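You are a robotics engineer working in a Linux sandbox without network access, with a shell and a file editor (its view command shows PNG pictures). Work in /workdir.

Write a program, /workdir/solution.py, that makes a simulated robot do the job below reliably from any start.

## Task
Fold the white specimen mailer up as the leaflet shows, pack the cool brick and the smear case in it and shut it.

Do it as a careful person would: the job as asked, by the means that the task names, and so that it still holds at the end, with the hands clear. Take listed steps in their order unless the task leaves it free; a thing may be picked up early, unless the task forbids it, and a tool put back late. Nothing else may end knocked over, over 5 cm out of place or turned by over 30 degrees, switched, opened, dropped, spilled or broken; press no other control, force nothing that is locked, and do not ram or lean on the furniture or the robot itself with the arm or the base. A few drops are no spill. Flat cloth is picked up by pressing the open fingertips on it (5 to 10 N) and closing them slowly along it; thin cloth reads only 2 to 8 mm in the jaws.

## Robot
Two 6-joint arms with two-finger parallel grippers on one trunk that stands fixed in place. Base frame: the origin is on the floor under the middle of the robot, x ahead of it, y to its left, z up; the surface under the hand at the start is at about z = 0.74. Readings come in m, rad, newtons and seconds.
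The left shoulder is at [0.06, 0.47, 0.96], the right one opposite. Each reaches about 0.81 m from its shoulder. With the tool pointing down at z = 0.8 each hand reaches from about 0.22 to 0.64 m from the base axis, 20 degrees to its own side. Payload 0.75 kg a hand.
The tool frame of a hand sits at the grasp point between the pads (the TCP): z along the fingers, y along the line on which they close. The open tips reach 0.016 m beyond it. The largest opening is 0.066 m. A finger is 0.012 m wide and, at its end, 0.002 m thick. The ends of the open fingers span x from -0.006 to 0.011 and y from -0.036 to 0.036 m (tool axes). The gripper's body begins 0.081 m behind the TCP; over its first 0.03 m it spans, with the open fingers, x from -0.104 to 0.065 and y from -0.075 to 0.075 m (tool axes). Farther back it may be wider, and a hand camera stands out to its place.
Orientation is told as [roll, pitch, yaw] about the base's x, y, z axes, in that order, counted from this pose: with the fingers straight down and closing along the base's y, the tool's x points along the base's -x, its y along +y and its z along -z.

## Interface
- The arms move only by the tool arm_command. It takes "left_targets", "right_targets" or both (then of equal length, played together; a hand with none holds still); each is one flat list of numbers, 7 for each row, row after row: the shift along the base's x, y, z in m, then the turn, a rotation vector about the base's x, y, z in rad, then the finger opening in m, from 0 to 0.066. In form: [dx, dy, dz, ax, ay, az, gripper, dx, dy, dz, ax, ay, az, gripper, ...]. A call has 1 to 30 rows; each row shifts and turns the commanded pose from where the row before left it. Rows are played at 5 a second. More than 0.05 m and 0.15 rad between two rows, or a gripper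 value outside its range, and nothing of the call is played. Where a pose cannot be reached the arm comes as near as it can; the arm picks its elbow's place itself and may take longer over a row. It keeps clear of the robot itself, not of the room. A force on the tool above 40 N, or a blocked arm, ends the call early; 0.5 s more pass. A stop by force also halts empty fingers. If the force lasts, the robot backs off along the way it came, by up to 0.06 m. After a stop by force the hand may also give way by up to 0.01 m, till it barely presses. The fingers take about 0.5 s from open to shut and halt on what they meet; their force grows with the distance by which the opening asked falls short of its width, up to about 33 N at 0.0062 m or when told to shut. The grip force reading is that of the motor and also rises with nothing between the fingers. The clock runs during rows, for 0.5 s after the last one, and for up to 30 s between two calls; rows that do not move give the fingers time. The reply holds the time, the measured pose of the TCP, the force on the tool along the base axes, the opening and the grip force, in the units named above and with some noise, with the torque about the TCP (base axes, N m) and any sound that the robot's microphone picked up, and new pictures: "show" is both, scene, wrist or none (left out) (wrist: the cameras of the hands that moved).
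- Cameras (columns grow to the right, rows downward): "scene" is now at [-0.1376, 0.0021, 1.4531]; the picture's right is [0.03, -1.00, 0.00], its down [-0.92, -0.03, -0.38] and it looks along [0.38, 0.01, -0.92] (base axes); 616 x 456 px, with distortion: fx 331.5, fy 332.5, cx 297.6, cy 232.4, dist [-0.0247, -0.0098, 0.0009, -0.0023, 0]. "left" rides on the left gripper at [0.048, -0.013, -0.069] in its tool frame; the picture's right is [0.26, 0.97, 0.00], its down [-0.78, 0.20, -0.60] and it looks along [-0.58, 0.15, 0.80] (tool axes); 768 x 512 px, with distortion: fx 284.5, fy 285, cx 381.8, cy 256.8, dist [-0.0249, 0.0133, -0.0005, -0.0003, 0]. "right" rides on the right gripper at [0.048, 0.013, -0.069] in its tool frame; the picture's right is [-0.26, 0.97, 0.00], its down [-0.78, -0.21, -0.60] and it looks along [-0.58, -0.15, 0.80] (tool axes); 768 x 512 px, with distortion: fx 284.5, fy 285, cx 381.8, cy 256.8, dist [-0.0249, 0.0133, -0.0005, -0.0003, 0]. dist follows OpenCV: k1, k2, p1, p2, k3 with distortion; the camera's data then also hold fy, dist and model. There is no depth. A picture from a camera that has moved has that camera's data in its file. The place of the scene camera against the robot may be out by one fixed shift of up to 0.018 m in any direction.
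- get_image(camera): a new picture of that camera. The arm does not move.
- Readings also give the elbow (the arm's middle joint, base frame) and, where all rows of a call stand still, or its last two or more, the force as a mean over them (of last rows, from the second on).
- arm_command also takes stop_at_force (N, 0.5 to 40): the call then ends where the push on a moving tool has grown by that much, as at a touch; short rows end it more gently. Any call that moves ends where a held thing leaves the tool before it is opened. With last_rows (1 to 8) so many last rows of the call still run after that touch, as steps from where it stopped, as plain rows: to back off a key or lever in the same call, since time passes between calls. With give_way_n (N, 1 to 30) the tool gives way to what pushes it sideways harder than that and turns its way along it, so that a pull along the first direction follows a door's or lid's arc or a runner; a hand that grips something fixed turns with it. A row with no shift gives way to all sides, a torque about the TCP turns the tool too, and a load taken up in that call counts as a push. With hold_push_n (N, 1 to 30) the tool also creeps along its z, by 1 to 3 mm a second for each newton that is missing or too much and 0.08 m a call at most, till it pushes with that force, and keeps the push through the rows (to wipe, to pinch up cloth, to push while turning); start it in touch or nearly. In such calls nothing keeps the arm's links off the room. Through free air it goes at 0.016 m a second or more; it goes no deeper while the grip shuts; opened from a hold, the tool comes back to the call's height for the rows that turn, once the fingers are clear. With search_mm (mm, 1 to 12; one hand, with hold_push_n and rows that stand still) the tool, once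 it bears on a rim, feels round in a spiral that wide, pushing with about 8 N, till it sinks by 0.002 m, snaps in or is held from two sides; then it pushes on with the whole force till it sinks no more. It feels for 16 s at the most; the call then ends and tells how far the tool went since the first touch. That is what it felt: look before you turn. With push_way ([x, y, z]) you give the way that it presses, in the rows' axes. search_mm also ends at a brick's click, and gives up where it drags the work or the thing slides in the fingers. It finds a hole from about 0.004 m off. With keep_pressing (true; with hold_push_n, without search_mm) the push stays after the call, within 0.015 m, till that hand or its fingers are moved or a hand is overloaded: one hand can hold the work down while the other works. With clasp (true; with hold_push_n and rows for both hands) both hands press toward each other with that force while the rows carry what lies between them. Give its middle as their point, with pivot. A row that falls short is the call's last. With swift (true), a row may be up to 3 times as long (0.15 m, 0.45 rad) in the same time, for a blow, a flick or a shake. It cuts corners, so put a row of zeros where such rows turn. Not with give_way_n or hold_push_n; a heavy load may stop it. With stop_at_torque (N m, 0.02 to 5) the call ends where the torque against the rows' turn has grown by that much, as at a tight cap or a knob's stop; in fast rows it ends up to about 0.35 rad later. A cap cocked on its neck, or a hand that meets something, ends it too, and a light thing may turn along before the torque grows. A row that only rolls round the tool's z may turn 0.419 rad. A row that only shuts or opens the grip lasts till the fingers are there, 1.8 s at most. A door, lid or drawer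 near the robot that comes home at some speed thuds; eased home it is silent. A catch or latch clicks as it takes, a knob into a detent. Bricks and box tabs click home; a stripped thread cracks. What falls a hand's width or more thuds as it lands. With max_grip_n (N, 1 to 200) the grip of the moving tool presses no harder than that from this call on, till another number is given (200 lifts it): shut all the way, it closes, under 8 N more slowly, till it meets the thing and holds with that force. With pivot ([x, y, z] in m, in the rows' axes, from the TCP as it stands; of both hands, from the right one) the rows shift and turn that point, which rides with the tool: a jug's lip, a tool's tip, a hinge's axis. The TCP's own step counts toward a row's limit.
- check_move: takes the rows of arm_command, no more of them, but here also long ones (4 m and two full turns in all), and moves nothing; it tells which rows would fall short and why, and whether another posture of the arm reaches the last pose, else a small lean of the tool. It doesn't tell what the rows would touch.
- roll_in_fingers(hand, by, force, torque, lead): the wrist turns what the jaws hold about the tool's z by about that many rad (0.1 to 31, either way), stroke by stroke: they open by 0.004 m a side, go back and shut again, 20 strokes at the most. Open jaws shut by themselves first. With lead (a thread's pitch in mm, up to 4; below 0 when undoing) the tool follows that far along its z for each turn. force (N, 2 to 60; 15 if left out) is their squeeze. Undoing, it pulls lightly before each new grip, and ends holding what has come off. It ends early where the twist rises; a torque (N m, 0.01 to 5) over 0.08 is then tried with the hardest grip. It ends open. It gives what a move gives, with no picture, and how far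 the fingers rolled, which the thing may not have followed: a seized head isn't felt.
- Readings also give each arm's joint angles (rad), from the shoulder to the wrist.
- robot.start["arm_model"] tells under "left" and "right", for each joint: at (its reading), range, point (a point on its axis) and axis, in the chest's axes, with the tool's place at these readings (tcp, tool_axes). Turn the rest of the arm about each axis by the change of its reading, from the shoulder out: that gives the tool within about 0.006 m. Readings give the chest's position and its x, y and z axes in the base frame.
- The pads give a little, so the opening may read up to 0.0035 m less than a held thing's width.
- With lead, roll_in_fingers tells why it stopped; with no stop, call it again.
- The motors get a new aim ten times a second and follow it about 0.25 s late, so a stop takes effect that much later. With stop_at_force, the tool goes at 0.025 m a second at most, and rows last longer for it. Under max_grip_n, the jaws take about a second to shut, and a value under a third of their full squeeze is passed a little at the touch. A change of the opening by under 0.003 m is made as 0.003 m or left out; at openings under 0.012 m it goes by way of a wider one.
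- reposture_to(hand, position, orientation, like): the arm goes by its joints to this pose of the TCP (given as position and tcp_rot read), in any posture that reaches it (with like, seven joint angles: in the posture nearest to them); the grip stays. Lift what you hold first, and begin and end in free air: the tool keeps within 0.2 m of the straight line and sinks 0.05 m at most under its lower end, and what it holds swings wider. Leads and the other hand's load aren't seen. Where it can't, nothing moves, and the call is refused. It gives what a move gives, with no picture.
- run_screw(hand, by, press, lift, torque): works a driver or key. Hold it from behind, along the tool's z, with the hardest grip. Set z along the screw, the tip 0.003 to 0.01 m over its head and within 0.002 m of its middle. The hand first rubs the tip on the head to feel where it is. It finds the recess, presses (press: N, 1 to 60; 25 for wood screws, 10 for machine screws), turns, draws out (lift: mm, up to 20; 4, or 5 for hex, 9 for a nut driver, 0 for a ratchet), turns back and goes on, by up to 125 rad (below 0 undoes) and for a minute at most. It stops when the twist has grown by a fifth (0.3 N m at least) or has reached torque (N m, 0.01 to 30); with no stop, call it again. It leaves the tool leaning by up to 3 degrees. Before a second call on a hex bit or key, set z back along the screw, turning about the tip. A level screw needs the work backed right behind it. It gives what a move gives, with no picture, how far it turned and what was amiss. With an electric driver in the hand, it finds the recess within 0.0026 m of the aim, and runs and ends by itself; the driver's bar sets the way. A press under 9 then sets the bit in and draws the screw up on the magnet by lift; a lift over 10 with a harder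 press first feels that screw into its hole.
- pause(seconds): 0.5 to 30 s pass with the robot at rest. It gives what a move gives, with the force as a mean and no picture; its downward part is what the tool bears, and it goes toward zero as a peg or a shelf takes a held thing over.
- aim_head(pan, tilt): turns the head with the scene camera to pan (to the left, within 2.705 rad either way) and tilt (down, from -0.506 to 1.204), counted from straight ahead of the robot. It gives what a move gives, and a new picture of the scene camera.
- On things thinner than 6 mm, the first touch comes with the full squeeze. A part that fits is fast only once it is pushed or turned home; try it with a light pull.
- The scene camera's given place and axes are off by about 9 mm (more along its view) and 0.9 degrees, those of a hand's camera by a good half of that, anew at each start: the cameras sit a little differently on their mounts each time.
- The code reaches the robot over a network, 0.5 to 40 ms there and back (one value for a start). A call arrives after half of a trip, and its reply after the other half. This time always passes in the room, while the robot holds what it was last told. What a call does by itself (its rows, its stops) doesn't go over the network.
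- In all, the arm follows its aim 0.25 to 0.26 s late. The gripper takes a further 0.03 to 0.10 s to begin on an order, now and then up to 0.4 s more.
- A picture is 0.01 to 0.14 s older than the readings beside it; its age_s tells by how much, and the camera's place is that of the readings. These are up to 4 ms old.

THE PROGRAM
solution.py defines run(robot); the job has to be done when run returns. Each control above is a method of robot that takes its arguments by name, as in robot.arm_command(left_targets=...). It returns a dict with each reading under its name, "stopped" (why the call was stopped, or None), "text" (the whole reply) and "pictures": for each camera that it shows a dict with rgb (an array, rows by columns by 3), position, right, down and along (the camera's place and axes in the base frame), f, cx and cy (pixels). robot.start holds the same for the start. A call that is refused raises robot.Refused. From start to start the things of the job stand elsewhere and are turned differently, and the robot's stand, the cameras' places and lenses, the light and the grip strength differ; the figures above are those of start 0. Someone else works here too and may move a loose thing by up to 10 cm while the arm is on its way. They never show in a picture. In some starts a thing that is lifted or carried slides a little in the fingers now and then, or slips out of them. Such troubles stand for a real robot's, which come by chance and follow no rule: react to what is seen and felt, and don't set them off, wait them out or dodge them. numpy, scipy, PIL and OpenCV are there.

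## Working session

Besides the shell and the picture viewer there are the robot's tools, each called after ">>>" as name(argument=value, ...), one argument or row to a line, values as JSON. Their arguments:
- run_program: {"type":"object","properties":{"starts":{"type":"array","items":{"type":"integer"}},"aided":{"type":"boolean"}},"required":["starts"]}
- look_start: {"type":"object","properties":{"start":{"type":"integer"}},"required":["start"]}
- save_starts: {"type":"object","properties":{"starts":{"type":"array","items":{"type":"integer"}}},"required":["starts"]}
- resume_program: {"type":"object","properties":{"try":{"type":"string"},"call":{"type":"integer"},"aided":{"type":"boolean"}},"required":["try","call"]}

Start 0 reads:
time_s: 0.0
left_position: [0.3434, 0.0775, 0.9717]
left_tcp_rot: [0.012, 0.007, -0.004]
left_contact_force: [0.3, 0.7, 0.5]
left_torque: [0.03, -0.01, 0.0]
left_width: 0.066
left_grip_force: 0.1
left_joint angles: [0.946, 0.468, 0.0, 1.201, -0.002, 1.487, 0.941]
left_elbow: [0.17, 0.3169, 1.2009]
right_position: [0.4461, -0.3602, 0.9802]
right_tcp_rot: [-0.005, 0.012, 0.002]
right_contact_force: [0.6, 0.0, -0.9]
right_torque: [0.02, 0.02, 0.01]
right_width: 0.066
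right_grip_force: 0.1
right_joint angles: [0.278, 0.176, 0.0, 1.613, -0.002, 1.367, 0.278]
right_elbow: [0.1669, -0.439, 1.2449]
chest position: [0.0001, -0.0001, 0.9599]
chest axes: [[1.0, 0.0, 0.0], [0.0, 1.0, 0.0], [0.0, 0.0, 1.0]]
head pan, tilt: [0.031, 1.176]
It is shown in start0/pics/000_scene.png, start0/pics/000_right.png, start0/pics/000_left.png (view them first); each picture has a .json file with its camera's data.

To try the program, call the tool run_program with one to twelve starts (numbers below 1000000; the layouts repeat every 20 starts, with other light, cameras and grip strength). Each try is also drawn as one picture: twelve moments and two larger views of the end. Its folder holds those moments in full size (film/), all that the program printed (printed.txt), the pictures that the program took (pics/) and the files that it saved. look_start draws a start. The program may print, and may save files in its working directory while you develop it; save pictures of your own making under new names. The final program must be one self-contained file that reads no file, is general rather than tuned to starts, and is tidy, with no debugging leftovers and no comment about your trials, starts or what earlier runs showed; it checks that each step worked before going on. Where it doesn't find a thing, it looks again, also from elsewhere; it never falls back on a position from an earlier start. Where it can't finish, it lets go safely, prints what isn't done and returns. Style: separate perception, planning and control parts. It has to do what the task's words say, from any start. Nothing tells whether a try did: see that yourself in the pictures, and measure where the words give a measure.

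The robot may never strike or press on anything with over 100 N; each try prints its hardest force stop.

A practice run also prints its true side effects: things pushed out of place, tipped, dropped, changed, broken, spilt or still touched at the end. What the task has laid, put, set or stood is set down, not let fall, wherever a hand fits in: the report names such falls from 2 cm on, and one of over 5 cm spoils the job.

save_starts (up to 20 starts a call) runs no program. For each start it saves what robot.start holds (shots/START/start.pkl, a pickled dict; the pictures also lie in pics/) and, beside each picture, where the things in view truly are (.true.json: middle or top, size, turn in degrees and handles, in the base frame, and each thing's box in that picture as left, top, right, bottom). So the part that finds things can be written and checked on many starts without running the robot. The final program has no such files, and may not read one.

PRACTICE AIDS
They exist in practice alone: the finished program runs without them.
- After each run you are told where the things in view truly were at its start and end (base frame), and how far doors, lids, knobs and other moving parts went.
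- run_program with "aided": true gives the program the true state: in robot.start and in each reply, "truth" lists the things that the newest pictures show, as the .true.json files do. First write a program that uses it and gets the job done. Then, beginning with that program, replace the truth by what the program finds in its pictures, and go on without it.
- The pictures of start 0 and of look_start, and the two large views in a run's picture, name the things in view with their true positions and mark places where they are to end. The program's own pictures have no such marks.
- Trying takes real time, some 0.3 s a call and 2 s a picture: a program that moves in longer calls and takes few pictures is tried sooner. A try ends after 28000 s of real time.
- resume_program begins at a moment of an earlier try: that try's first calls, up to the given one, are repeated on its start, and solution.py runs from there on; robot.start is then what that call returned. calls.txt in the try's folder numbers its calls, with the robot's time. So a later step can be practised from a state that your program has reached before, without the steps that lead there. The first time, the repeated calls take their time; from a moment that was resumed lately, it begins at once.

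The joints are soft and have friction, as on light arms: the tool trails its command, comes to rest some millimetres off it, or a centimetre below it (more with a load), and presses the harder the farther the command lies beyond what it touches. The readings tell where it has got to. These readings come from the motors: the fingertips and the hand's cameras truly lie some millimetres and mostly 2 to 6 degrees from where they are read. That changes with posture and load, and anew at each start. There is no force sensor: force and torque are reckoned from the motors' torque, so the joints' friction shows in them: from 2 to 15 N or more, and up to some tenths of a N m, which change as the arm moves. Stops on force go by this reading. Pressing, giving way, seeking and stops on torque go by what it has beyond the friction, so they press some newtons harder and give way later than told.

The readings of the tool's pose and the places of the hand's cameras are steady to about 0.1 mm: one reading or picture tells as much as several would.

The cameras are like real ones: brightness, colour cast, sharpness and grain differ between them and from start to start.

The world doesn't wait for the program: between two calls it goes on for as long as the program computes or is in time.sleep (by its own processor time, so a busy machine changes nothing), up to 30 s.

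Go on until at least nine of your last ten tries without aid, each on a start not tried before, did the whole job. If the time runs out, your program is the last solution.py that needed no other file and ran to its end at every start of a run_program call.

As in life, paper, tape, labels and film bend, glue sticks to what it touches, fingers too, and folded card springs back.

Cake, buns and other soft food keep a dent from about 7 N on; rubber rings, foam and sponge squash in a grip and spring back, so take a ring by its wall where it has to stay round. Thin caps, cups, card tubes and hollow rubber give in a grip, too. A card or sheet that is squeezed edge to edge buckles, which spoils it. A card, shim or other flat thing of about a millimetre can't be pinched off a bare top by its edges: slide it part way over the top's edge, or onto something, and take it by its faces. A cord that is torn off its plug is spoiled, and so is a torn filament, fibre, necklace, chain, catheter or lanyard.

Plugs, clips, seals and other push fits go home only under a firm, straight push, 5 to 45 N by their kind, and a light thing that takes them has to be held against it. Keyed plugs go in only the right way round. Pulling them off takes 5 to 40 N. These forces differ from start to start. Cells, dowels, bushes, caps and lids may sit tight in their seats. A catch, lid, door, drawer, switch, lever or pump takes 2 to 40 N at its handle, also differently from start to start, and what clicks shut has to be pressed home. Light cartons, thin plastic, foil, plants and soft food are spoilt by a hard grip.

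```bash
cd /workdir; ls -laR . | head -50; cat start0/pics/*.json; nproc; free -g; python3 -c "import cv2, scipy, numpy; print(cv2.__version__, scipy.__version__, numpy.__version__)"
```

```text
.:
total 16
drwxr-xr-x  4 agent agent 4096 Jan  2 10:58 .
drwxr-xr-x 22 root  root  4096 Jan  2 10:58 ..
drwxr-xr-x  2 agent agent 4096 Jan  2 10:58 pics
drwxr-xr-x  3 agent agent 4096 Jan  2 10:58 start0

./pics:
total 8
drwxr-xr-x 2 agent agent 4096 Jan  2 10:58 .
drwxr-xr-x 4 agent agent 4096 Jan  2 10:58 ..

./start0:
total 12
drwxr-xr-x 3 agent agent 4096 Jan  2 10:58 .
drwxr-xr-x 4 agent agent 4096 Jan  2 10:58 ..
drwxr-xr-x 2 agent agent 4096 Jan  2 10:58 pics

./start0/pics:
total 1492
drwxr-xr-x 2 agent agent   4096 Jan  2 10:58 .
drwxr-xr-x 3 agent agent   4096 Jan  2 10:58 ..
-rw-r--r-- 1 agent agent    277 Jan  1  1970 000_left.json
-rw-r--r-- 1 agent agent 623989 Jan  1  1970 000_left.png
-rw-r--r-- 1 agent agent    280 Jan  1  1970 000_right.json
-rw-r--r-- 1 agent agent 467694 Jan  1  1970 000_right.png
-rw-r--r-- 1 agent agent    279 Jan  1  1970 000_scene.json
-rw-r--r-- 1 agent agent 408677 Jan  1  1970 000_scene.png
{"position": [0.2964, 0.065, 1.0418], "right": [-0.2518, 0.9677, 0.0155], "down": [0.7811, 0.1937, 0.5935], "along": [0.5713, 0.1615, -0.8047], "f": 284.5, "cx": 381.8, "cy": 256.8, "fy": 285.0, "dist": [-0.0249, 0.0133, -0.0005, -0.0003, 0], "model": "radial", "age_s": 0.025}{"position": [0.3993, -0.3474, 1.0506], "right": [0.2555, 0.9668, -0.0079], "down": [0.7838, -0.2023, 0.5872], "along": [0.5661, -0.1561, -0.8094], "f": 284.5, "cx": 381.8, "cy": 256.8, "fy": 285.0, "dist": [-0.0249, 0.0133, -0.0005, -0.0003, 0], "model": "radial", "age_s": 0.02}{"position": [-0.1376, 0.0021, 1.4531], "right": [0.0306, -0.9995, 0.0], "down": [-0.9227, -0.0283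, -0.3844], "along": [0.3842, 0.0118, -0.9232], "f": 331.5, "cx": 297.6, "cy": 232.4, "fy": 332.5, "dist": [-0.0247, -0.0098, 0.0009, -0.0023, 0], "model": "radial", "age_s": 0.034}2
               total        used        free      shared  buff/cache   available
Mem:               3           0           3           0           0           3
Swap:              0           0           0
4.12.0 1.16.1 2.3.5
```

View /workdir/start0/pics/000_scene.png

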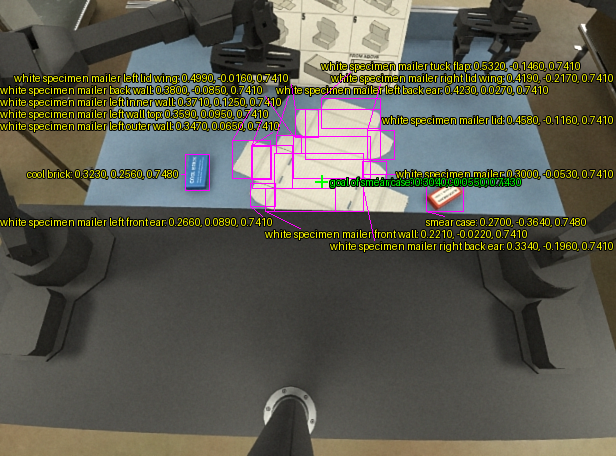

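View /workdir/start0/pics/000_right.png

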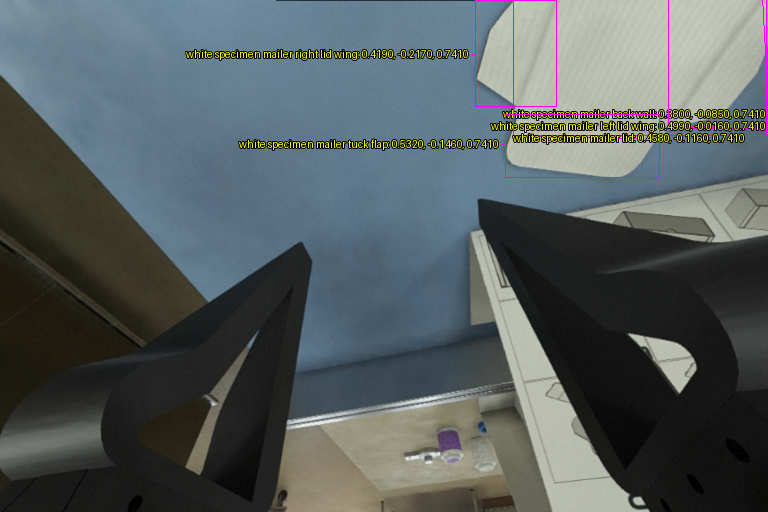

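View /workdir/start0/pics/000_left.png

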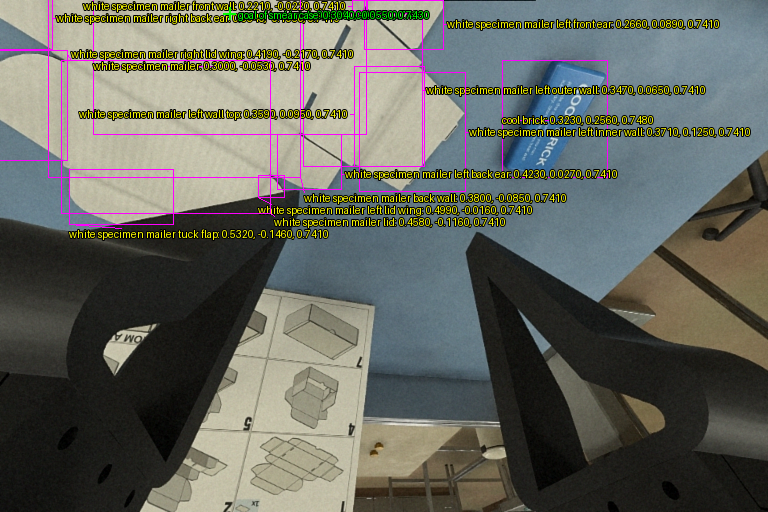

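>>> save_starts(
  starts=[0,1,2,3,4,5,6,7,8,9,10,11,12,13,14,15,16,17,18,19],
)

```text
shots/0: start.pkl, pics/000_scene.true.json, pics/000_right.true.json, pics/000_left.true.json
shots/1: start.pkl, pics/000_scene.true.json, pics/000_right.true.json, pics/000_left.true.json
shots/2: start.pkl, pics/000_scene.true.json, pics/000_right.true.json, pics/000_left.true.json
shots/3: start.pkl, pics/000_scene.true.json, pics/000_right.true.json, pics/000_left.true.json
shots/4: start.pkl, pics/000_scene.true.json, pics/000_right.true.json, pics/000_left.true.json
shots/5: start.pkl, pics/000_scene.true.json, pics/000_right.true.json, pics/000_left.true.json
shots/6: start.pkl, pics/000_scene.true.json, pics/000_right.true.json, pics/000_left.true.json
shots/7: start.pkl, pics/000_scene.true.json, pics/000_right.true.json, pics/000_left.true.json
shots/8: start.pkl, pics/000_scene.true.json, pics/000_right.true.json, pics/000_left.true.json
shots/9: start.pkl, pics/000_scene.true.json, pics/000_right.true.json, pics/000_left.true.json
shots/10: start.pkl, pics/000_scene.true.json, pics/000_right.true.json, pics/000_left.true.json
shots/11: start.pkl, pics/000_scene.true.json, pics/000_right.true.json, pics/000_left.true.json
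shots/12: start.pkl, pics/000_scene.true.json, pics/000_right.true.json, pics/000_left.true.json
shots/13: start.pkl, pics/000_scene.true.json, pics/000_right.true.json, pics/000_left.true.json
shots/14: start.pkl, pics/000_scene.true.json, pics/000_right.true.json, pics/000_left.true.json
shots/15: start.pkl, pics/000_scene.true.json, pics/000_right.true.json, pics/000_left.true.json
shots/16: start.pkl, pics/000_scene.true.json, pics/000_right.true.json, pics/000_left.true.json
shots/17: start.pkl, pics/000_scene.true.json, pics/000_right.true.json, pics/000_left.true.json
shots/18: start.pkl, pics/000_scene.true.json, pics/000_right.true.json, pics/000_left.true.json
shots/19: start.pkl, pics/000_scene.true.json, pics/000_right.true.json, pics/000_left.true.json
```

```bash
cd /workdir; ls -R shots/0; cat shots/0/pics/000_scene.true.json; python3 -c "
import pickle
d=pickle.load(open('shots/0/start.pkl','rb'))
for k,v in d.items():
    if k=='pictures':
        for c,p in v.items(): print(c,{a:(b.shape if hasattr(b,'shape') and a=='rgb' else b) for a,b in p.items()})
    else: print(k,repr(v))
"
```

```text
shots/0:
pics
start.pkl

shots/0/pics:
000_left.json
000_left.png
000_left.true.json
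000_right.json
000_right.png
000_right.true.json
000_scene.json
000_scene.png
000_scene.true.json
{"time_s": 0.0, "things": [{"name": "white specimen mailer", "centre": [0.3, -0.053, 0.741], "size": [0.196, 0.113, 0.003], "yaw": -112.0, "tilt": 0, "foot_top_z": [0.74, 0.743], "box": [274, 153, 363, 211]}, {"name": "cool brick", "centre": [0.323, 0.256, 0.748], "size": [0.1, 0.052, 0.016], "yaw": 3.0, "tilt": 0, "foot_top_z": [0.74, 0.756], "box": [185, 154, 209, 190]}, {"name": "white specimen mailer inside", "top": [0.304, -0.055, 0.743], "size": [0.152, 0.086], "yaw": -112.0}, {"name": "smear case", "centre": [0.27, -0.364, 0.748], "size": [0.084, 0.04, 0.016], "yaw": 124.0, "tilt": 0, "foot_top_z": [0.74, 0.756], "box": [426, 180, 463, 211]}, {"name": "white specimen mailer left outer wall", "centre": [0.347, 0.065, 0.741], "moves": "turns", "axis": [0.93, -0.37, 0.0], "pivot": [0.337, 0.038, 0.741], "now": -0.0, "shut_open": [90.0, 0.0], "box": [252, 145, 292, 188]}, {"name": "white specimen mailer left wall top", "centre": [0.359, 0.095, 0.741], "moves": "turns", "axis": [0.93, -0.37, 0.0], "pivot": [0.358, 0.092, 0.741], "now": 0.0, "shut_open": [90.0, 0.0], "box": [251, 146, 271, 179]}, {"name": "white specimen mailer left inner wall", "centre": [0.371, 0.125, 0.741], "handles": [[0.379, 0.144, 0.741]], "moves": "turns", "axis": [0.93, -0.37, 0.0], "pivot": [0.361, 0.098, 0.741], "now": 0.0, "shut_open": [90.0, 0.0], "box": [232, 140, 270, 178]}, {"name": "white specimen mailer left front ear", "centre": [0.266, 0.089, 0.741], "handles": [[0.277, 0.106, 0.741]], "moves": "turns", "axis": [0.93, -0.37, 0.0], "pivot": [0.255, 0.067, 0.741], "now": -0.0, "shut_open": [90.0, 0.0], "box": [250, 183, 275, 206]}, {"name": "white specimen mailer left back ear", "centre":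 [0.423, 0.027, 0.741], "handles": [[0.426, 0.047, 0.741]], "moves": "turns", "axis": [0.93, -0.37, 0.0], "pivot": [0.416, 0.003, 0.741], "now": 0.0, "shut_open": [90.0, 0.0], "box": [276, 135, 301, 153]}, {"name": "white specimen mailer right lid wing", "centre": [0.419, -0.217, 0.741], "handles": [[0.422, -0.24, 0.741]], "moves": "turns", "axis": [-0.93, 0.37, 0.0], "pivot": [0.424, -0.196, 0.741], "now": 0.0, "shut_open": [90.0, 0.0], "box": [367, 130, 394, 159]}, {"name": "white specimen mailer front wall", "centre": [0.221, -0.022, 0.741], "moves": "turns", "axis": [0.37, 0.93, 0.0], "pivot": [0.248, -0.033, 0.741], "now": 0.0, "shut_open": [90.0, 0.0], "box": [265, 188, 335, 211]}, {"name": "white specimen mailer back wall", "centre": [0.38, -0.085, 0.741], "moves": "turns", "axis": [-0.37, -0.93, 0.0], "pivot": [0.353, -0.074, 0.741], "now": -0.0, "shut_open": [90.0, 0.0], "box": [293, 136, 370, 178]}, {"name": "white specimen mailer left lid wing", "centre": [0.499, -0.016, 0.741], "handles": [[0.517, -0.002, 0.741]], "moves": "turns", "axis": [0.93, -0.37, 0.0], "pivot": [0.488, -0.034, 0.741], "now": 0.0, "shut_open": [90.0, 0.0], "box": [295, 109, 318, 137]}, {"name": "white specimen mailer right back ear", "centre": [0.334, -0.196, 0.741], "handles": [[0.323, -0.213, 0.741]], "moves": "turns", "axis": [-0.93, 0.37, 0.0], "pivot": [0.345, -0.173, 0.741], "now": 0.0, "shut_open": [90.0, 0.0], "box": [362, 161, 386, 184]}, {"name": "white specimen mailer lid", "centre": [0.458, -0.116, 0.741], "moves": "turns", "axis": [-0.37, -0.93, 0.0], "pivot": [0.407, -0.096, 0.741], "now": -0.0, "shut_open": [90.0, 0.0], "box": [305, 109, 380, 159]}, {"name": "white specimen mailer tuck flap", "centre": [0.532, -0.146, 0.741], "handles": [[0.549, -0.152, 0.741]], "moves":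 "turns", "axis": [-0.37, -0.93, 0.0], "pivot": [0.509, -0.136, 0.741], "now": -0.0, "shut_open": [90.0, 0.0], "box": [321, 98, 380, 128]}]}stopped None
text 'time_s: 0.0\nleft_position: [0.3434, 0.0775, 0.9717]\nleft_tcp_rot: [0.012, 0.007, -0.004]\nleft_contact_force: [0.3, 0.7, 0.5]\nleft_torque: [0.03, -0.01, 0.0]\nleft_width: 0.066\nleft_grip_force: 0.1\nleft_joint angles: [0.946, 0.468, 0.0, 1.201, -0.002, 1.487, 0.941]\nleft_elbow: [0.17, 0.3169, 1.2009]\nright_position: [0.4461, -0.3602, 0.9802]\nright_tcp_rot: [-0.005, 0.012, 0.002]\nright_contact_force: [0.6, 0.0, -0.9]\nright_torque: [0.02, 0.02, 0.01]\nright_width: 0.066\nright_grip_force: 0.1\nright_joint angles: [0.278, 0.176, 0.0, 1.613, -0.002, 1.367, 0.278]\nright_elbow: [0.1669, -0.439, 1.2449]\nchest position: [0.0001, -0.0001, 0.9599]\nchest axes: [[1.0, 0.0, 0.0], [0.0, 1.0, 0.0], [0.0, 0.0, 1.0]]\nhead pan, tilt: [0.031, 1.176]'
time_s 0.0
left_position [0.3434, 0.0775, 0.9717]
left_tcp_rot [0.012, 0.007, -0.004]
left_contact_force [0.3, 0.7, 0.5]
left_torque [0.03, -0.01, 0.0]
left_width 0.066
left_grip_force 0.1
left_joint angles [0.946, 0.468, 0.0, 1.201, -0.002, 1.487, 0.941]
left_elbow [0.17, 0.3169, 1.2009]
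right_position [0.4461, -0.3602, 0.9802]
right_tcp_rot [-0.005, 0.012, 0.002]
right_contact_force [0.6, 0.0, -0.9]
right_torque [0.02, 0.02, 0.01]
right_width 0.066
right_grip_force 0.1
right_joint angles [0.278, 0.176, 0.0, 1.613, -0.002, 1.367, 0.278]
right_elbow [0.1669, -0.439, 1.2449]
chest position [0.0001, -0.0001, 0.9599]
chest axes [[1.0, 0.0, 0.0], [0.0, 1.0, 0.0], [0.0, 0.0, 1.0]]
head pan, tilt [0.031, 1.176]
scene {'position': array([-0.1376,  0.0021,  1.4531]), 'right': array([ 0.0306, -0.9995,  0.    ]), 'down': array([-0.9227, -0.0283, -0.3844]), 'along': array([ 0.3842,  0.0118, -0.9232]), 'f': 331.5, 'cx': 297.6, 'cy': 232.4, 'fy': 332.5, 'dist': array([-0.0247, -0.0098,  0.0009, -0.0023,  0.    ]), 'model': 'radial', 'age_s': 0.034, 'rgb': (456, 616, 3)}
right {'position': array([ 0.3993, -0.3474,  1.0506]), 'right': array([ 0.2555,  0.9668, -0.0079]), 'down': array([ 0.7838, -0.2023,  0.5872]), 'along': array([ 0.5661, -0.1561, -0.8094]), 'f': 284.5, 'cx': 381.8, 'cy': 256.8, 'fy': 285.0, 'dist': array([-0.0249,  0.0133, -0.0005, -0.0003,  0.    ]), 'model': 'radial', 'age_s': 0.02, 'rgb': (512, 768, 3)}
left {'position': array([0.2964, 0.065 , 1.0418]), 'right': array([-0.2518,  0.9677,  0.0155]), 'down': array([0.7811, 0.1937, 0.5935]), 'along': array([ 0.5713,  0.1615, -0.8047]), 'f': 284.5, 'cx': 381.8, 'cy': 256.8, 'fy': 285.0, 'dist': array([-0.0249,  0.0133, -0.0005, -0.0003,  0.    ]), 'model': 'radial', 'age_s': 0.025, 'rgb': (512, 768, 3)}
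arm_model {'left': {'at': [0.94579, 0.46775, 0.0, 1.20114, -0.0014, 1.48754, 0.94091], 'range': [[-3.05433, 3.05433], [-1.81514, 1.22173], [0.0, 0.0], [0.03491, 3.10669], [-3.05433, 3.05433], [-1.8326, 2.19911], [-3.05433, 3.05433]], 'point': [[0.06, 0.47, -0.048], [0.06, 0.47, 0.0], [0.06, 0.47, 0.0], [0.1702, 0.3172, 0.2409], [0.2867, 0.1558, 0.2213], [0.3449, 0.0751, 0.2115], [0.3441, 0.0764, 0.1068]], 'axis': [[0.0, 0.0, -1.0], [0.811, 0.5851, 0.0], [0.0, 0.0, 0.0], [0.811, 0.5851, 0.0], [-0.5822, 0.8071, 0.098], [0.8111, 0.5849, 0.0014], [0.0076, -0.013, 0.9999]], 'slides': [False, False, False, False, False, False, False], 'tcp': [0.3435, 0.0777, 0.0118], 'tool_axes': [[-1.0, 0.0042, 0.0069], [0.0043, 0.9999, 0.013], [-0.0068, 0.013, -0.9999]]}, 'right': {'at': [0.27821, 0.17645, 0.0, 1.61234, -0.00175, 1.36712, 0.27681], 'range': [[-3.05433, 3.05433], [-1.81514, 1.22173], [0.0, 0.0], [0.03491, 3.10669], [-3.05433, 3.05433], [-1.8326, 2.19911], [-3.05433, 3.05433]], 'point': [[0.06, -0.47, -0.0481], [0.06, -0.47, 0.0], [0.06, -0.47, 0.0], [0.167, -0.4394, 0.2849], [0.3548, -0.3858, 0.2416], [0.4486, -0.359, 0.22], [0.4472, -0.3596, 0.1152]], 'axis': [[0.0, 0.0, 1.0], [-0.2747, 0.9615, 0.0], [0.0, 0.0, 0.0], [-0.2747, 0.9615, 0.0], [0.9388, 0.2682, -0.2164], [-0.275, 0.9614, -0.0016], [-0.0134, -0.0055, -0.9999]], 'slides': [False, False, False, False, False, False, False], 'tcp': [0.446, -0.3601, 0.0202], 'tool_axes': [[-0.9999, -0.0009, 0.0126], [-0.0009, 1.0, -0.0055], [-0.0126, -0.0055, -0.9999]]}}
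```

```bash
cd /workdir; cat > /tmp/m.py <<'E'
import json,glob,cv2,numpy as np
for s in range(20):
    th={}
    for c in ['scene','left','right']:
        for t in json.load(open(f'shots/{s}/pics/000_{c}.true.json'))['things']: th[t['name']]=t
    print(s)
    for n,t in th.items():
        if 'size' in t: print('   ',n,t.get('centre',t.get('top')),t['size'],t['yaw'])
ims=[cv2.imread(f'shots/{s}/pics/000_scene.png')[:260] for s in range(20)]
print([i.shape for i in ims])
ims=[cv2.resize(i,(616,260)) for i in ims]
cv2.imwrite('/tmp/a.png',np.vstack([np.hstack(ims[i*3:i*3+3]) for i in range(4)]))
cv2.imwrite('/tmp/b.png',np.vstack([np.hstack(ims[12+i*2:12+i*2+2]) for i in range(4)]))
E
python3 /tmp/m.py
```

```text
0
    white specimen mailer [0.3, -0.053, 0.741] [0.196, 0.113, 0.003] -112.0
    cool brick [0.323, 0.256, 0.748] [0.1, 0.052, 0.016] 3.0
    white specimen mailer inside [0.304, -0.055, 0.743] [0.152, 0.086] -112.0
    smear case [0.27, -0.364, 0.748] [0.084, 0.04, 0.016] 124.0
1
    white specimen mailer [0.3, 0.05, 0.741] [0.196, 0.113, 0.003] -122.0
    cool brick [0.315, 0.365, 0.748] [0.1, 0.052, 0.016] -10.0
    white specimen mailer inside [0.304, 0.048, 0.743] [0.152, 0.086] -122.0
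    smear case [0.269, -0.205, 0.748] [0.084, 0.04, 0.016] 66.0
2
    white specimen mailer [0.336, -0.038, 0.741] [0.196, 0.113, 0.003] -115.0
    cool brick [0.499, 0.292, 0.748] [0.1, 0.052, 0.016] -20.0
    white specimen mailer inside [0.339, -0.04, 0.743] [0.152, 0.086] -115.0
    smear case [0.372, -0.388, 0.748] [0.084, 0.04, 0.016] -65.0
3
    white specimen mailer [0.325, -0.107, 0.741] [0.196, 0.113, 0.003] -93.0
    cool brick [0.267, 0.186, 0.748] [0.1, 0.052, 0.016] -101.0
    white specimen mailer inside [0.329, -0.107, 0.743] [0.152, 0.086] -93.0
    smear case [0.313, -0.568, 0.748] [0.084, 0.04, 0.016] 140.0
4
    white specimen mailer [0.327, 0.024, 0.741] [0.196, 0.113, 0.003] -105.0
    cool brick [0.434, 0.419, 0.748] [0.1, 0.052, 0.016] -84.0
    white specimen mailer inside [0.33, 0.023, 0.743] [0.152, 0.086] -105.0
    smear case [0.369, -0.388, 0.748] [0.084, 0.04, 0.016] 101.0
5
    white specimen mailer [0.326, -0.029, 0.741] [0.196, 0.113, 0.003] -74.0
    cool brick [0.347, 0.246, 0.748] [0.1, 0.052, 0.016] -126.0
    white specimen mailer inside [0.33, -0.028, 0.743] [0.152, 0.086] -74.0
    smear case [0.437, -0.31, 0.748] [0.084, 0.04, 0.016] 123.0
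6
    white specimen mailer [0.35, 0.063, 0.741] [0.196, 0.113, 0.003] -106.0
    cool brick [0.366, 0.44, 0.748] [0.1, 0.052, 0.016] -18.0
    white specimen mailer inside [0.354, 0.062, 0.743] [0.152, 0.086] -106.0
    smear case [0.342, -0.222, 0.748] [0.084, 0.04, 0.016] 19.0
7
    white specimen mailer [0.318, -0.129, 0.741] [0.196, 0.113, 0.003] -88.0
    cool brick [0.271, 0.16, 0.748] [0.1, 0.052, 0.016] 122.0
    white specimen mailer inside [0.322, -0.129, 0.743] [0.152, 0.086] -88.0
    smear case [0.465, -0.397, 0.748] [0.084, 0.04, 0.016] 137.0
8
    white specimen mailer [0.27, -0.028, 0.741] [0.196, 0.113, 0.003] -74.0
    cool brick [0.23, 0.35, 0.748] [0.1, 0.052, 0.016] -82.0
    white specimen mailer inside [0.274, -0.026, 0.743] [0.152, 0.086] -74.0
    smear case [0.459, -0.21, 0.748] [0.084, 0.04, 0.016] -139.0
9
    white specimen mailer [0.309, 0.097, 0.741] [0.196, 0.113, 0.003] -86.0
    cool brick [0.395, 0.396, 0.748] [0.1, 0.052, 0.016] 88.0
    white specimen mailer inside [0.313, 0.097, 0.743] [0.152, 0.086] -86.0
    smear case [0.449, -0.25, 0.748] [0.084, 0.04, 0.016] -138.0
10
    white specimen mailer [0.331, -0.074, 0.741] [0.196, 0.113, 0.003] -68.0
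    cool brick [0.456, 0.178, 0.748] [0.1, 0.052, 0.016] -4.0
    white specimen mailer inside [0.334, -0.073, 0.743] [0.152, 0.086] -68.0
    smear case [0.233, -0.435, 0.748] [0.084, 0.04, 0.016] -73.0
11
    white specimen mailer [0.356, -0.022, 0.741] [0.196, 0.113, 0.003] -120.0
    cool brick [0.508, 0.377, 0.748] [0.1, 0.052, 0.016] -9.0
    white specimen mailer inside [0.36, -0.024, 0.743] [0.152, 0.086] -120.0
    smear case [0.465, -0.331, 0.748] [0.084, 0.04, 0.016] -63.0
12
    white specimen mailer [0.336, 0.004, 0.741] [0.196, 0.113, 0.003] -88.0
    cool brick [0.305, 0.377, 0.748] [0.1, 0.052, 0.016] -115.0
    white specimen mailer inside [0.34, 0.004, 0.743] [0.152, 0.086] -88.0
    smear case [0.434, -0.285, 0.748] [0.084, 0.04, 0.016] 118.0
13
    white specimen mailer [0.358, 0.034, 0.741] [0.196, 0.113, 0.003] -66.0
    cool brick [0.367, 0.351, 0.748] [0.1, 0.052, 0.016] 105.0
    white specimen mailer inside [0.361, 0.036, 0.743] [0.152, 0.086] -66.0
    smear case [0.52, -0.235, 0.748] [0.084, 0.04, 0.016] 52.0
14
    white specimen mailer [0.302, 0.115, 0.741] [0.196, 0.113, 0.003] -104.0
    cool brick [0.362, 0.418, 0.748] [0.1, 0.052, 0.016] -9.0
    white specimen mailer inside [0.306, 0.114, 0.743] [0.152, 0.086] -104.0
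    smear case [0.296, -0.359, 0.748] [0.084, 0.04, 0.016] -59.0
15
    white specimen mailer [0.341, -0.029, 0.741] [0.196, 0.113, 0.003] -115.0
    cool brick [0.514, 0.294, 0.748] [0.1, 0.052, 0.016] -173.0
    white specimen mailer inside [0.344, -0.031, 0.743] [0.152, 0.086] -115.0
    smear case [0.393, -0.319, 0.748] [0.084, 0.04, 0.016] 136.0
16
    white specimen mailer [0.357, -0.165, 0.741] [0.196, 0.113, 0.003] -99.0
    cool brick [0.434, 0.214, 0.748] [0.1, 0.052, 0.016] -1.0
    white specimen mailer inside [0.361, -0.166, 0.743] [0.152, 0.086] -99.0
    smear case [0.419, -0.454, 0.748] [0.084, 0.04, 0.016] 26.0
17
    white specimen mailer [0.294, -0.061, 0.741] [0.196, 0.113, 0.003] -69.0
    cool brick [0.379, 0.278, 0.748] [0.1, 0.052, 0.016] -39.0
    white specimen mailer inside [0.298, -0.06, 0.743] [0.152, 0.086] -69.0
    smear case [0.309, -0.39, 0.748] [0.084, 0.04, 0.016] -35.0
18
    white specimen mailer [0.352, 0.012, 0.741] [0.196, 0.113, 0.003] -95.0
    cool brick [0.354, 0.312, 0.748] [0.1, 0.052, 0.016] -92.0
    white specimen mailer inside [0.356, 0.012, 0.743] [0.152, 0.086] -95.0
    smear case [0.352, -0.381, 0.748] [0.084, 0.04, 0.016] -63.0
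19
    white specimen mailer [0.337, 0.029, 0.741] [0.196, 0.113, 0.003] -74.0
    cool brick [0.399, 0.341, 0.748] [0.1, 0.052, 0.016] -61.0
    white specimen mailer inside [0.341, 0.03, 0.743] [0.152, 0.086] -74.0
    smear case [0.315, -0.298, 0.748] [0.084, 0.04, 0.016] -8.0
[(260, 616, 3), (260, 616, 3), (260, 616, 3), (260, 616, 3), (260, 616, 3), (260, 616, 3), (260, 616, 3), (260, 616, 3), (260, 616, 3), (260, 616, 3), (260, 616, 3), (260, 616, 3), (260, 616, 3), (260, 616, 3), (260, 616, 3), (260, 616, 3), (260, 616, 3), (260, 616, 3), (260, 616, 3), (260, 616, 3)]
```

View /tmp/a.png

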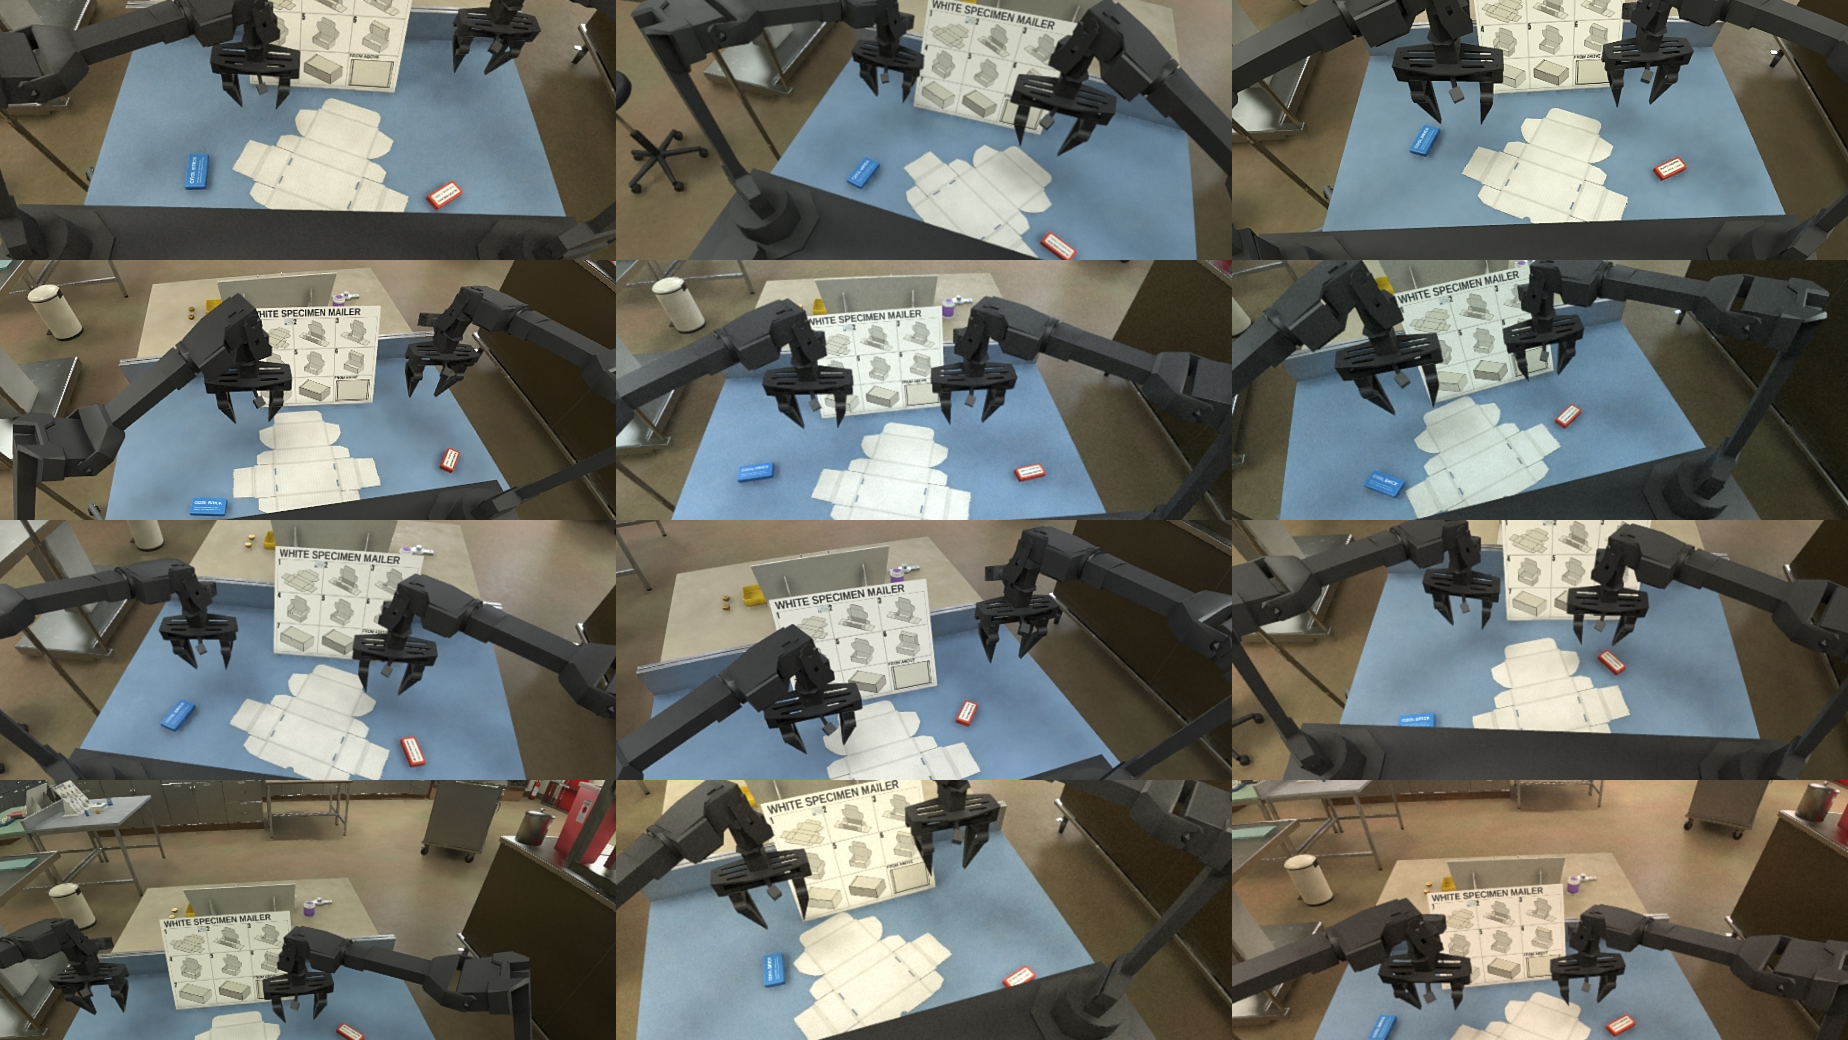

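View /tmp/b.png

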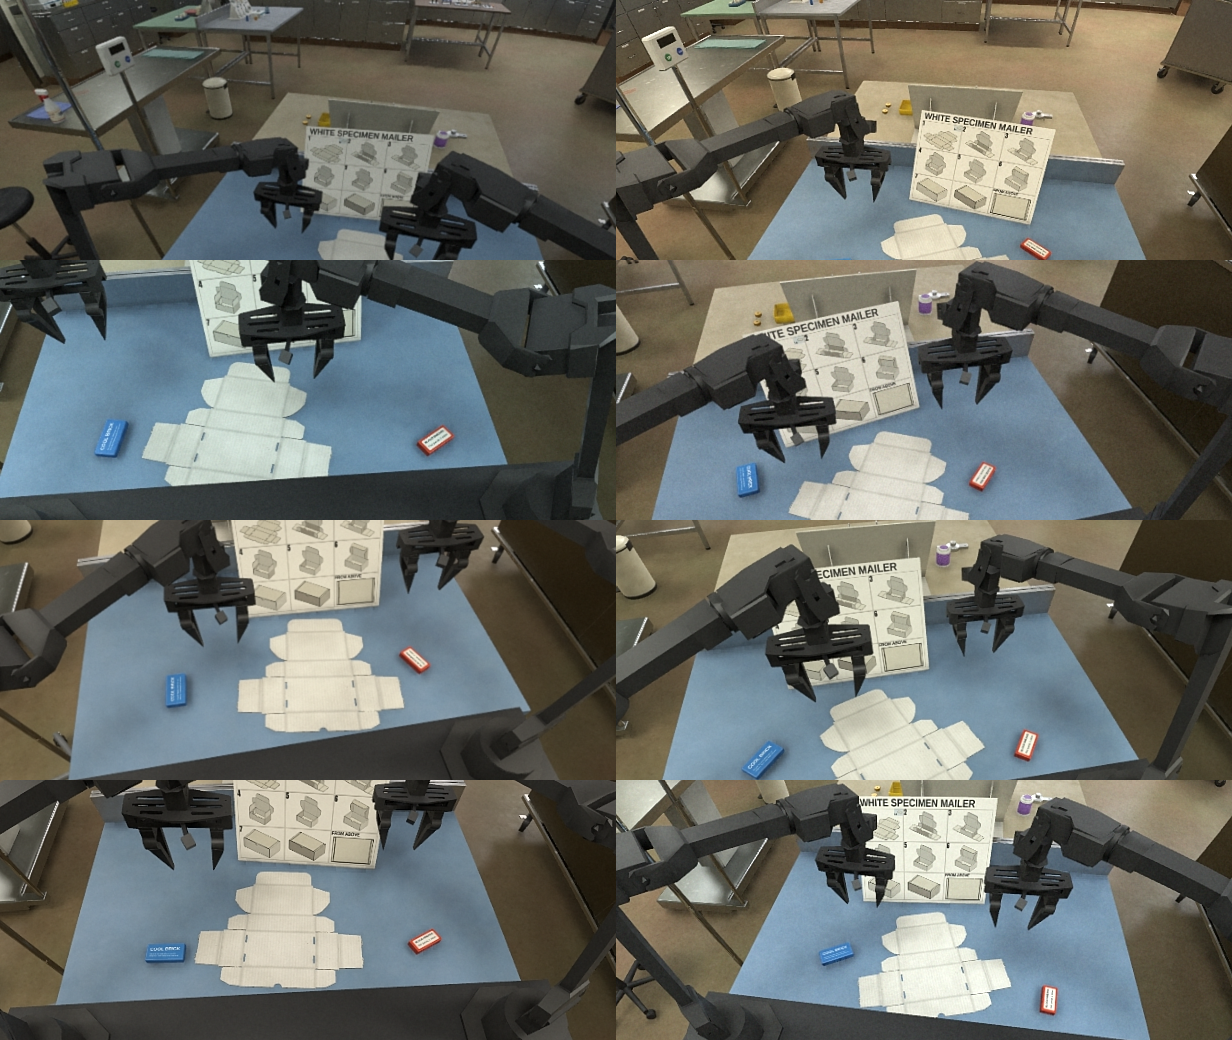

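```bash
cd /workdir; mkdir -p dev; cat > dev/base0.py <<'E'
import numpy as np, cv2, pickle, time
from scipy.spatial.transform import Rotation as Rot
R0=np.diag([-1.,1,-1])
def rpy2R(r): return Rot.from_euler('xyz',r).as_matrix()@R0
def R2rpy(R): return Rot.from_matrix(R@R0).as_euler('xyz')
class Bot:
    def __init__(s,robot):
        s.r=robot; s.last=robot.start
        s.cmd={h:(np.array(s.last[h+'_position']),rpy2R(s.last[h+'_tcp_rot'])) for h in('left','right')}
        s.g={h:s.last[h+'_width'] for h in('left','right')}
    def pose(s,h): return np.array(s.last[h+'_position']),rpy2R(s.last[h+'_tcp_rot'])
    def go(s,show='none',step=0.04,hold=0,kw={},**t):
        n=1;D={}
        for h,(p,R,g) in t.items():
            p0,Rc=s.cmd[h]; dp=np.array(p)-p0; dr=Rot.from_matrix(R@Rc.T).as_rotvec()
            n=max(n,int(np.ceil(np.linalg.norm(dp)/step)),int(np.ceil(np.linalg.norm(dr)/0.14)))
            D[h]=(dp,dr,g); s.cmd[h]=(np.array(p),R)
        a={h+'_targets':[float(x) for x in list(np.r_[dp/n,dr/n,g])*n+[0,0,0,0,0,0,g]*hold] for h,(dp,dr,g) in D.items()}
        s.last=s.r.arm_command(show=show,**a,**kw)
        return s.last
E
cat dev/base0.py > solution.py; cat >> solution.py <<'E'
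def run(robot):
    b=Bot(robot)
    print(robot.start.get('truth'))
    r=b.go(left=([0.35,0.3,1.0],rpy2R([0,0,0]),0.066),right=([0.42,-0.15,0.98],rpy2R([0,-0.9,0]),0.066),show='both'); print(r['text'])
    r=b.go(right=([0.52,-0.12,0.93],rpy2R([0,-0.7,0]),0.066),show='both'); print(r['text'])
    r=b.go(right=([0.52,-0.02,0.86],rpy2R([0,-0.7,0]),0.066),show='both'); print(r['text'])
    r=b.go(right=([0.52,-0.2,0.86],rpy2R([0,-0.7,0]),0.066),show='both'); print(r['text'])
    r=b.go(right=([0.35,-0.1,0.95],rpy2R([0,0.3,0]),0.066),show='both'); print(r['text'])
    r=b.go(right=([0.28,-0.1,0.85],rpy2R([0,0.3,0]),0.066),show='both'); print(r['text'])
    r=b.go(right=([0.25,-0.25,0.78],rpy2R([0,0,0.5]),0.066),show='both'); print(r['text'])
    r=b.go(right=([0.25,-0.25,0.78],rpy2R([0,0,0.5]),0.0),show='both',hold=4); print(r['text'])
    print(r.keys()); print(r.get('truth'))
E
```

```text
(no output)
```

>>> run_program(
  starts=[3],
  aided=true,
)

```text
start 3: the program ran to its end; ended at 13 s after 8 calls; force stops 0; side effects: none; picture: runs/002_start3/film.png
truly, at the start (base frame, m): white specimen mailer middle [0.325, -0.107, 0.741], turned -93.0 degrees; cool brick middle [0.267, 0.186, 0.748], turned -101.0 degrees; white specimen mailer inside top [0.329, -0.107, 0.743], turned -93.0 degrees; smear case middle [0.313, -0.568, 0.748], turned 140.0 degrees; white specimen mailer right inner wall middle [0.313, -0.299, 0.741], turned to 0.0 degrees (shut 90.0, open 0.0); white specimen mailer right wall top middle [0.315, -0.267, 0.741], turned to 0.0 degrees (shut 90.0, open 0.0); white specimen mailer left outer wall middle [0.333, 0.02, 0.741], turned to -0.0 degrees (shut 90.0, open 0.0); white specimen mailer left front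 ear middle [0.248, 0.017, 0.741], turned to -0.0 degrees (shut 90.0, open 0.0); white specimen mailer left wall top middle [0.335, 0.052, 0.741], turned to 0.0 degrees (shut 90.0, open 0.0); white specimen mailer right outer wall middle [0.317, -0.235, 0.741], turned to -0.0 degrees (shut 90.0, open 0.0); white specimen mailer left inner wall middle [0.337, 0.084, 0.741], turned to 0.0 degrees (shut 90.0, open 0.0); white specimen mailer right back ear middle [0.402, -0.232, 0.741], turned to 0.0 degrees (shut 90.0, open 0.0); white specimen mailer left back ear middle [0.416, 0.007, 0.741], turned to 0.0 degrees (shut 90.0, open 0.0); white specimen mailer front wall middle [0.24, -0.102, 0.741], turned to 0.0 degrees (shut 90.0, open 0.0); white specimen mailer right front ear middle [0.234, -0.222, 0.741], turned to -0.0 degrees (shut 90.0, open 0.0); white specimen mailer right lid wing middle [0.489, -0.226, 0.741], turned to 0.0 degrees (shut 90.0, open 0.0)
truly, at the end (base frame, m): white specimen mailer middle [0.325, -0.107, 0.741], turned -93.0 degrees; cool brick middle [0.267, 0.186, 0.748], turned -101.0 degrees; white specimen mailer inside top [0.329, -0.107, 0.743], turned -93.0 degrees; smear case middle [0.313, -0.568, 0.748], turned 140.0 degrees; white specimen mailer right front ear middle [0.234, -0.222, 0.741], turned to -0.0 degrees (shut 90.0, open 0.0); white specimen mailer right outer wall middle [0.317, -0.235, 0.741], turned to -0.0 degrees (shut 90.0, open 0.0); white specimen mailer right inner wall middle [0.313, -0.299, 0.741], turned to 0.0 degrees (shut 90.0, open 0.0); white specimen mailer front wall middle [0.24, -0.102, 0.741], turned to 0.0 degrees (shut 90.0, open 0.0); white specimen mailer right back ear middle [0.402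, -0.232, 0.741], turned to 0.0 degrees (shut 90.0, open 0.0); white specimen mailer back wall middle [0.411, -0.112, 0.741], turned to -0.0 degrees (shut 90.0, open 0.0); white specimen mailer right lid wing middle [0.489, -0.226, 0.741], turned to 0.0 degrees (shut 90.0, open 0.0); white specimen mailer left front ear middle [0.248, 0.017, 0.741], turned to -0.0 degrees (shut 90.0, open 0.0); white specimen mailer lid middle [0.494, -0.118, 0.741], turned to -0.0 degrees (shut 90.0, open 0.0); white specimen mailer left outer wall middle [0.333, 0.02, 0.741], turned to -0.0 degrees (shut 90.0, open 0.0); white specimen mailer left back ear middle [0.416, 0.007, 0.741], turned to 0.0 degrees (shut 90.0, open 0.0); white specimen mailer left wall top middle [0.335, 0.052, 0.741], turned to 0.0 degrees (shut 90.0, open 0.0)
truly, parts that move: white specimen mailer right inner wall turns from 90 (shut) to 0 (open) degrees: 0 at the start, 0 to 0 on the way, 0 at the end; white specimen mailer right wall top turns from 90 (shut) to 0 (open) degrees: 0 at the start, 0 to 0 on the way, 0 at the end; white specimen mailer left outer wall turns from 90 (shut) to 0 (open) degrees: -0 at the start, -0 to -0 on the way, -0 at the end; white specimen mailer left front ear turns from 90 (shut) to 0 (open) degrees: -0 at the start, -0 to -0 on the way, -0 at the end; white specimen mailer left wall top turns from 90 (shut) to 0 (open) degrees: 0 at the start, 0 to 0 on the way, 0 at the end; white specimen mailer right outer wall turns from 90 (shut) to 0 (open) degrees: -0 at the start, -0 to -0 on the way, -0 at the end; white specimen mailer left inner wall turns from 90 (shut) to 0 (open) degrees: 0 at the start, 0 to 0 on the way, 0 at the end; white specimen mailer right back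 ear turns from 90 (shut) to 0 (open) degrees: 0 at the start, 0 to 0 on the way, 0 at the end
 -0.242, 0.741]], 'moves': 'turns', 'axis': [-1.0, 0.06, 0.0], 'pivot': [0.233, -0.197, 0.741], 'now': -0.0, 'shut_open': [90.0, 0.0]}, {'name': 'white specimen mailer right outer wall', 'centre': [0.317, -0.235, 0.741], 'moves': 'turns', 'axis': [-1.0, 0.06, 0.0], 'pivot': [0.319, -0.205, 0.741], 'now': -0.0, 'shut_open': [90.0, 0.0]}, {'name': 'white specimen mailer right inner wall', 'centre': [0.313, -0.299, 0.741], 'handles': [[0.312, -0.319, 0.741]], 'moves': 'turns', 'axis': [-1.0, 0.06, 0.0], 'pivot': [0.315, -0.27, 0.741], 'now': 0.0, 'shut_open': [90.0, 0.0]}, {'name': 'white specimen mailer front wall', 'centre': [0.24, -0.102, 0.741], 'moves': 'turns', 'axis': [0.06, 1.0, 0.0], 'pivot': [0.269, -0.104, 0.741], 'now': 0.0, 'shut_open': [90.0, 0.0]}, {'name': 'white specimen mailer right back ear', 'centre': [0.402, -0.232, 0.741], 'handles': [[0.397, -0.251, 0.741]], 'moves': 'turns', 'axis': [-1.0, 0.06, 0.0], 'pivot': [0.405, -0.207, 0.741], 'now': 0.0, 'shut_open': [90.0, 0.0]}, {'name': 'white specimen mailer back wall', 'centre': [0.411, -0.112, 0.741], 'moves': 'turns', 'axis': [-0.06, -1.0, 0.0], 'pivot': [0.382, -0.111, 0.741], 'now': -0.0, 'shut_open': [90.0, 0.0]}, {'name': 'white specimen mailer right lid wing', 'centre': [0.489, -0.226, 0.741], 'handles': [[0.499, -0.246, 0.741]], 'moves': 'turns', 'axis': [-1.0, 0.06, 0.0], 'pivot': [0.487, -0.204, 0.741], 'now': 0.0, 'shut_open': [90.0, 0.0]}, {'name': 'white specimen mailer left front ear', 'centre': [0.248, 0.017, 0.741], 'handles': [[0.253, 0.037, 0.741]], 'moves': 'turns', 'axis': [1.0, -0.06, 0.0], 'pivot': [0.245, -0.007, 0.741], 'now': -0.0, 'shut_open': [90.0, 0.0]}, {'name': 'white specimen mailer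 lid', 'centre': [0.494, -0.118, 0.741], 'moves': 'turns', 'axis': [-0.06, -1.0, 0.0], 'pivot': [0.439, -0.114, 0.741], 'now': -0.0, 'shut_open': [90.0, 0.0]}, {'name': 'white specimen mailer left outer wall', 'centre': [0.333, 0.02, 0.741], 'moves': 'turns', 'axis': [1.0, -0.06, 0.0], 'pivot': [0.331, -0.009, 0.741], 'now': -0.0, 'shut_open': [90.0, 0.0]}, {'name': 'white specimen mailer left back ear', 'centre': [0.416, 0.007, 0.741], 'handles': [[0.414, 0.027, 0.741]], 'moves': 'turns', 'axis': [1.0, -0.06, 0.0], 'pivot': [0.417, -0.018, 0.741], 'now': 0.0, 'shut_open': [90.0, 0.0]}, {'name': 'white specimen mailer left wall top', 'centre': [0.335, 0.052, 0.741], 'moves': 'turns', 'axis': [1.0, -0.06, 0.0], 'pivot': [0.335, 0.049, 0.741], 'now': 0.0, 'shut_open': [90.0, 0.0]}]
```

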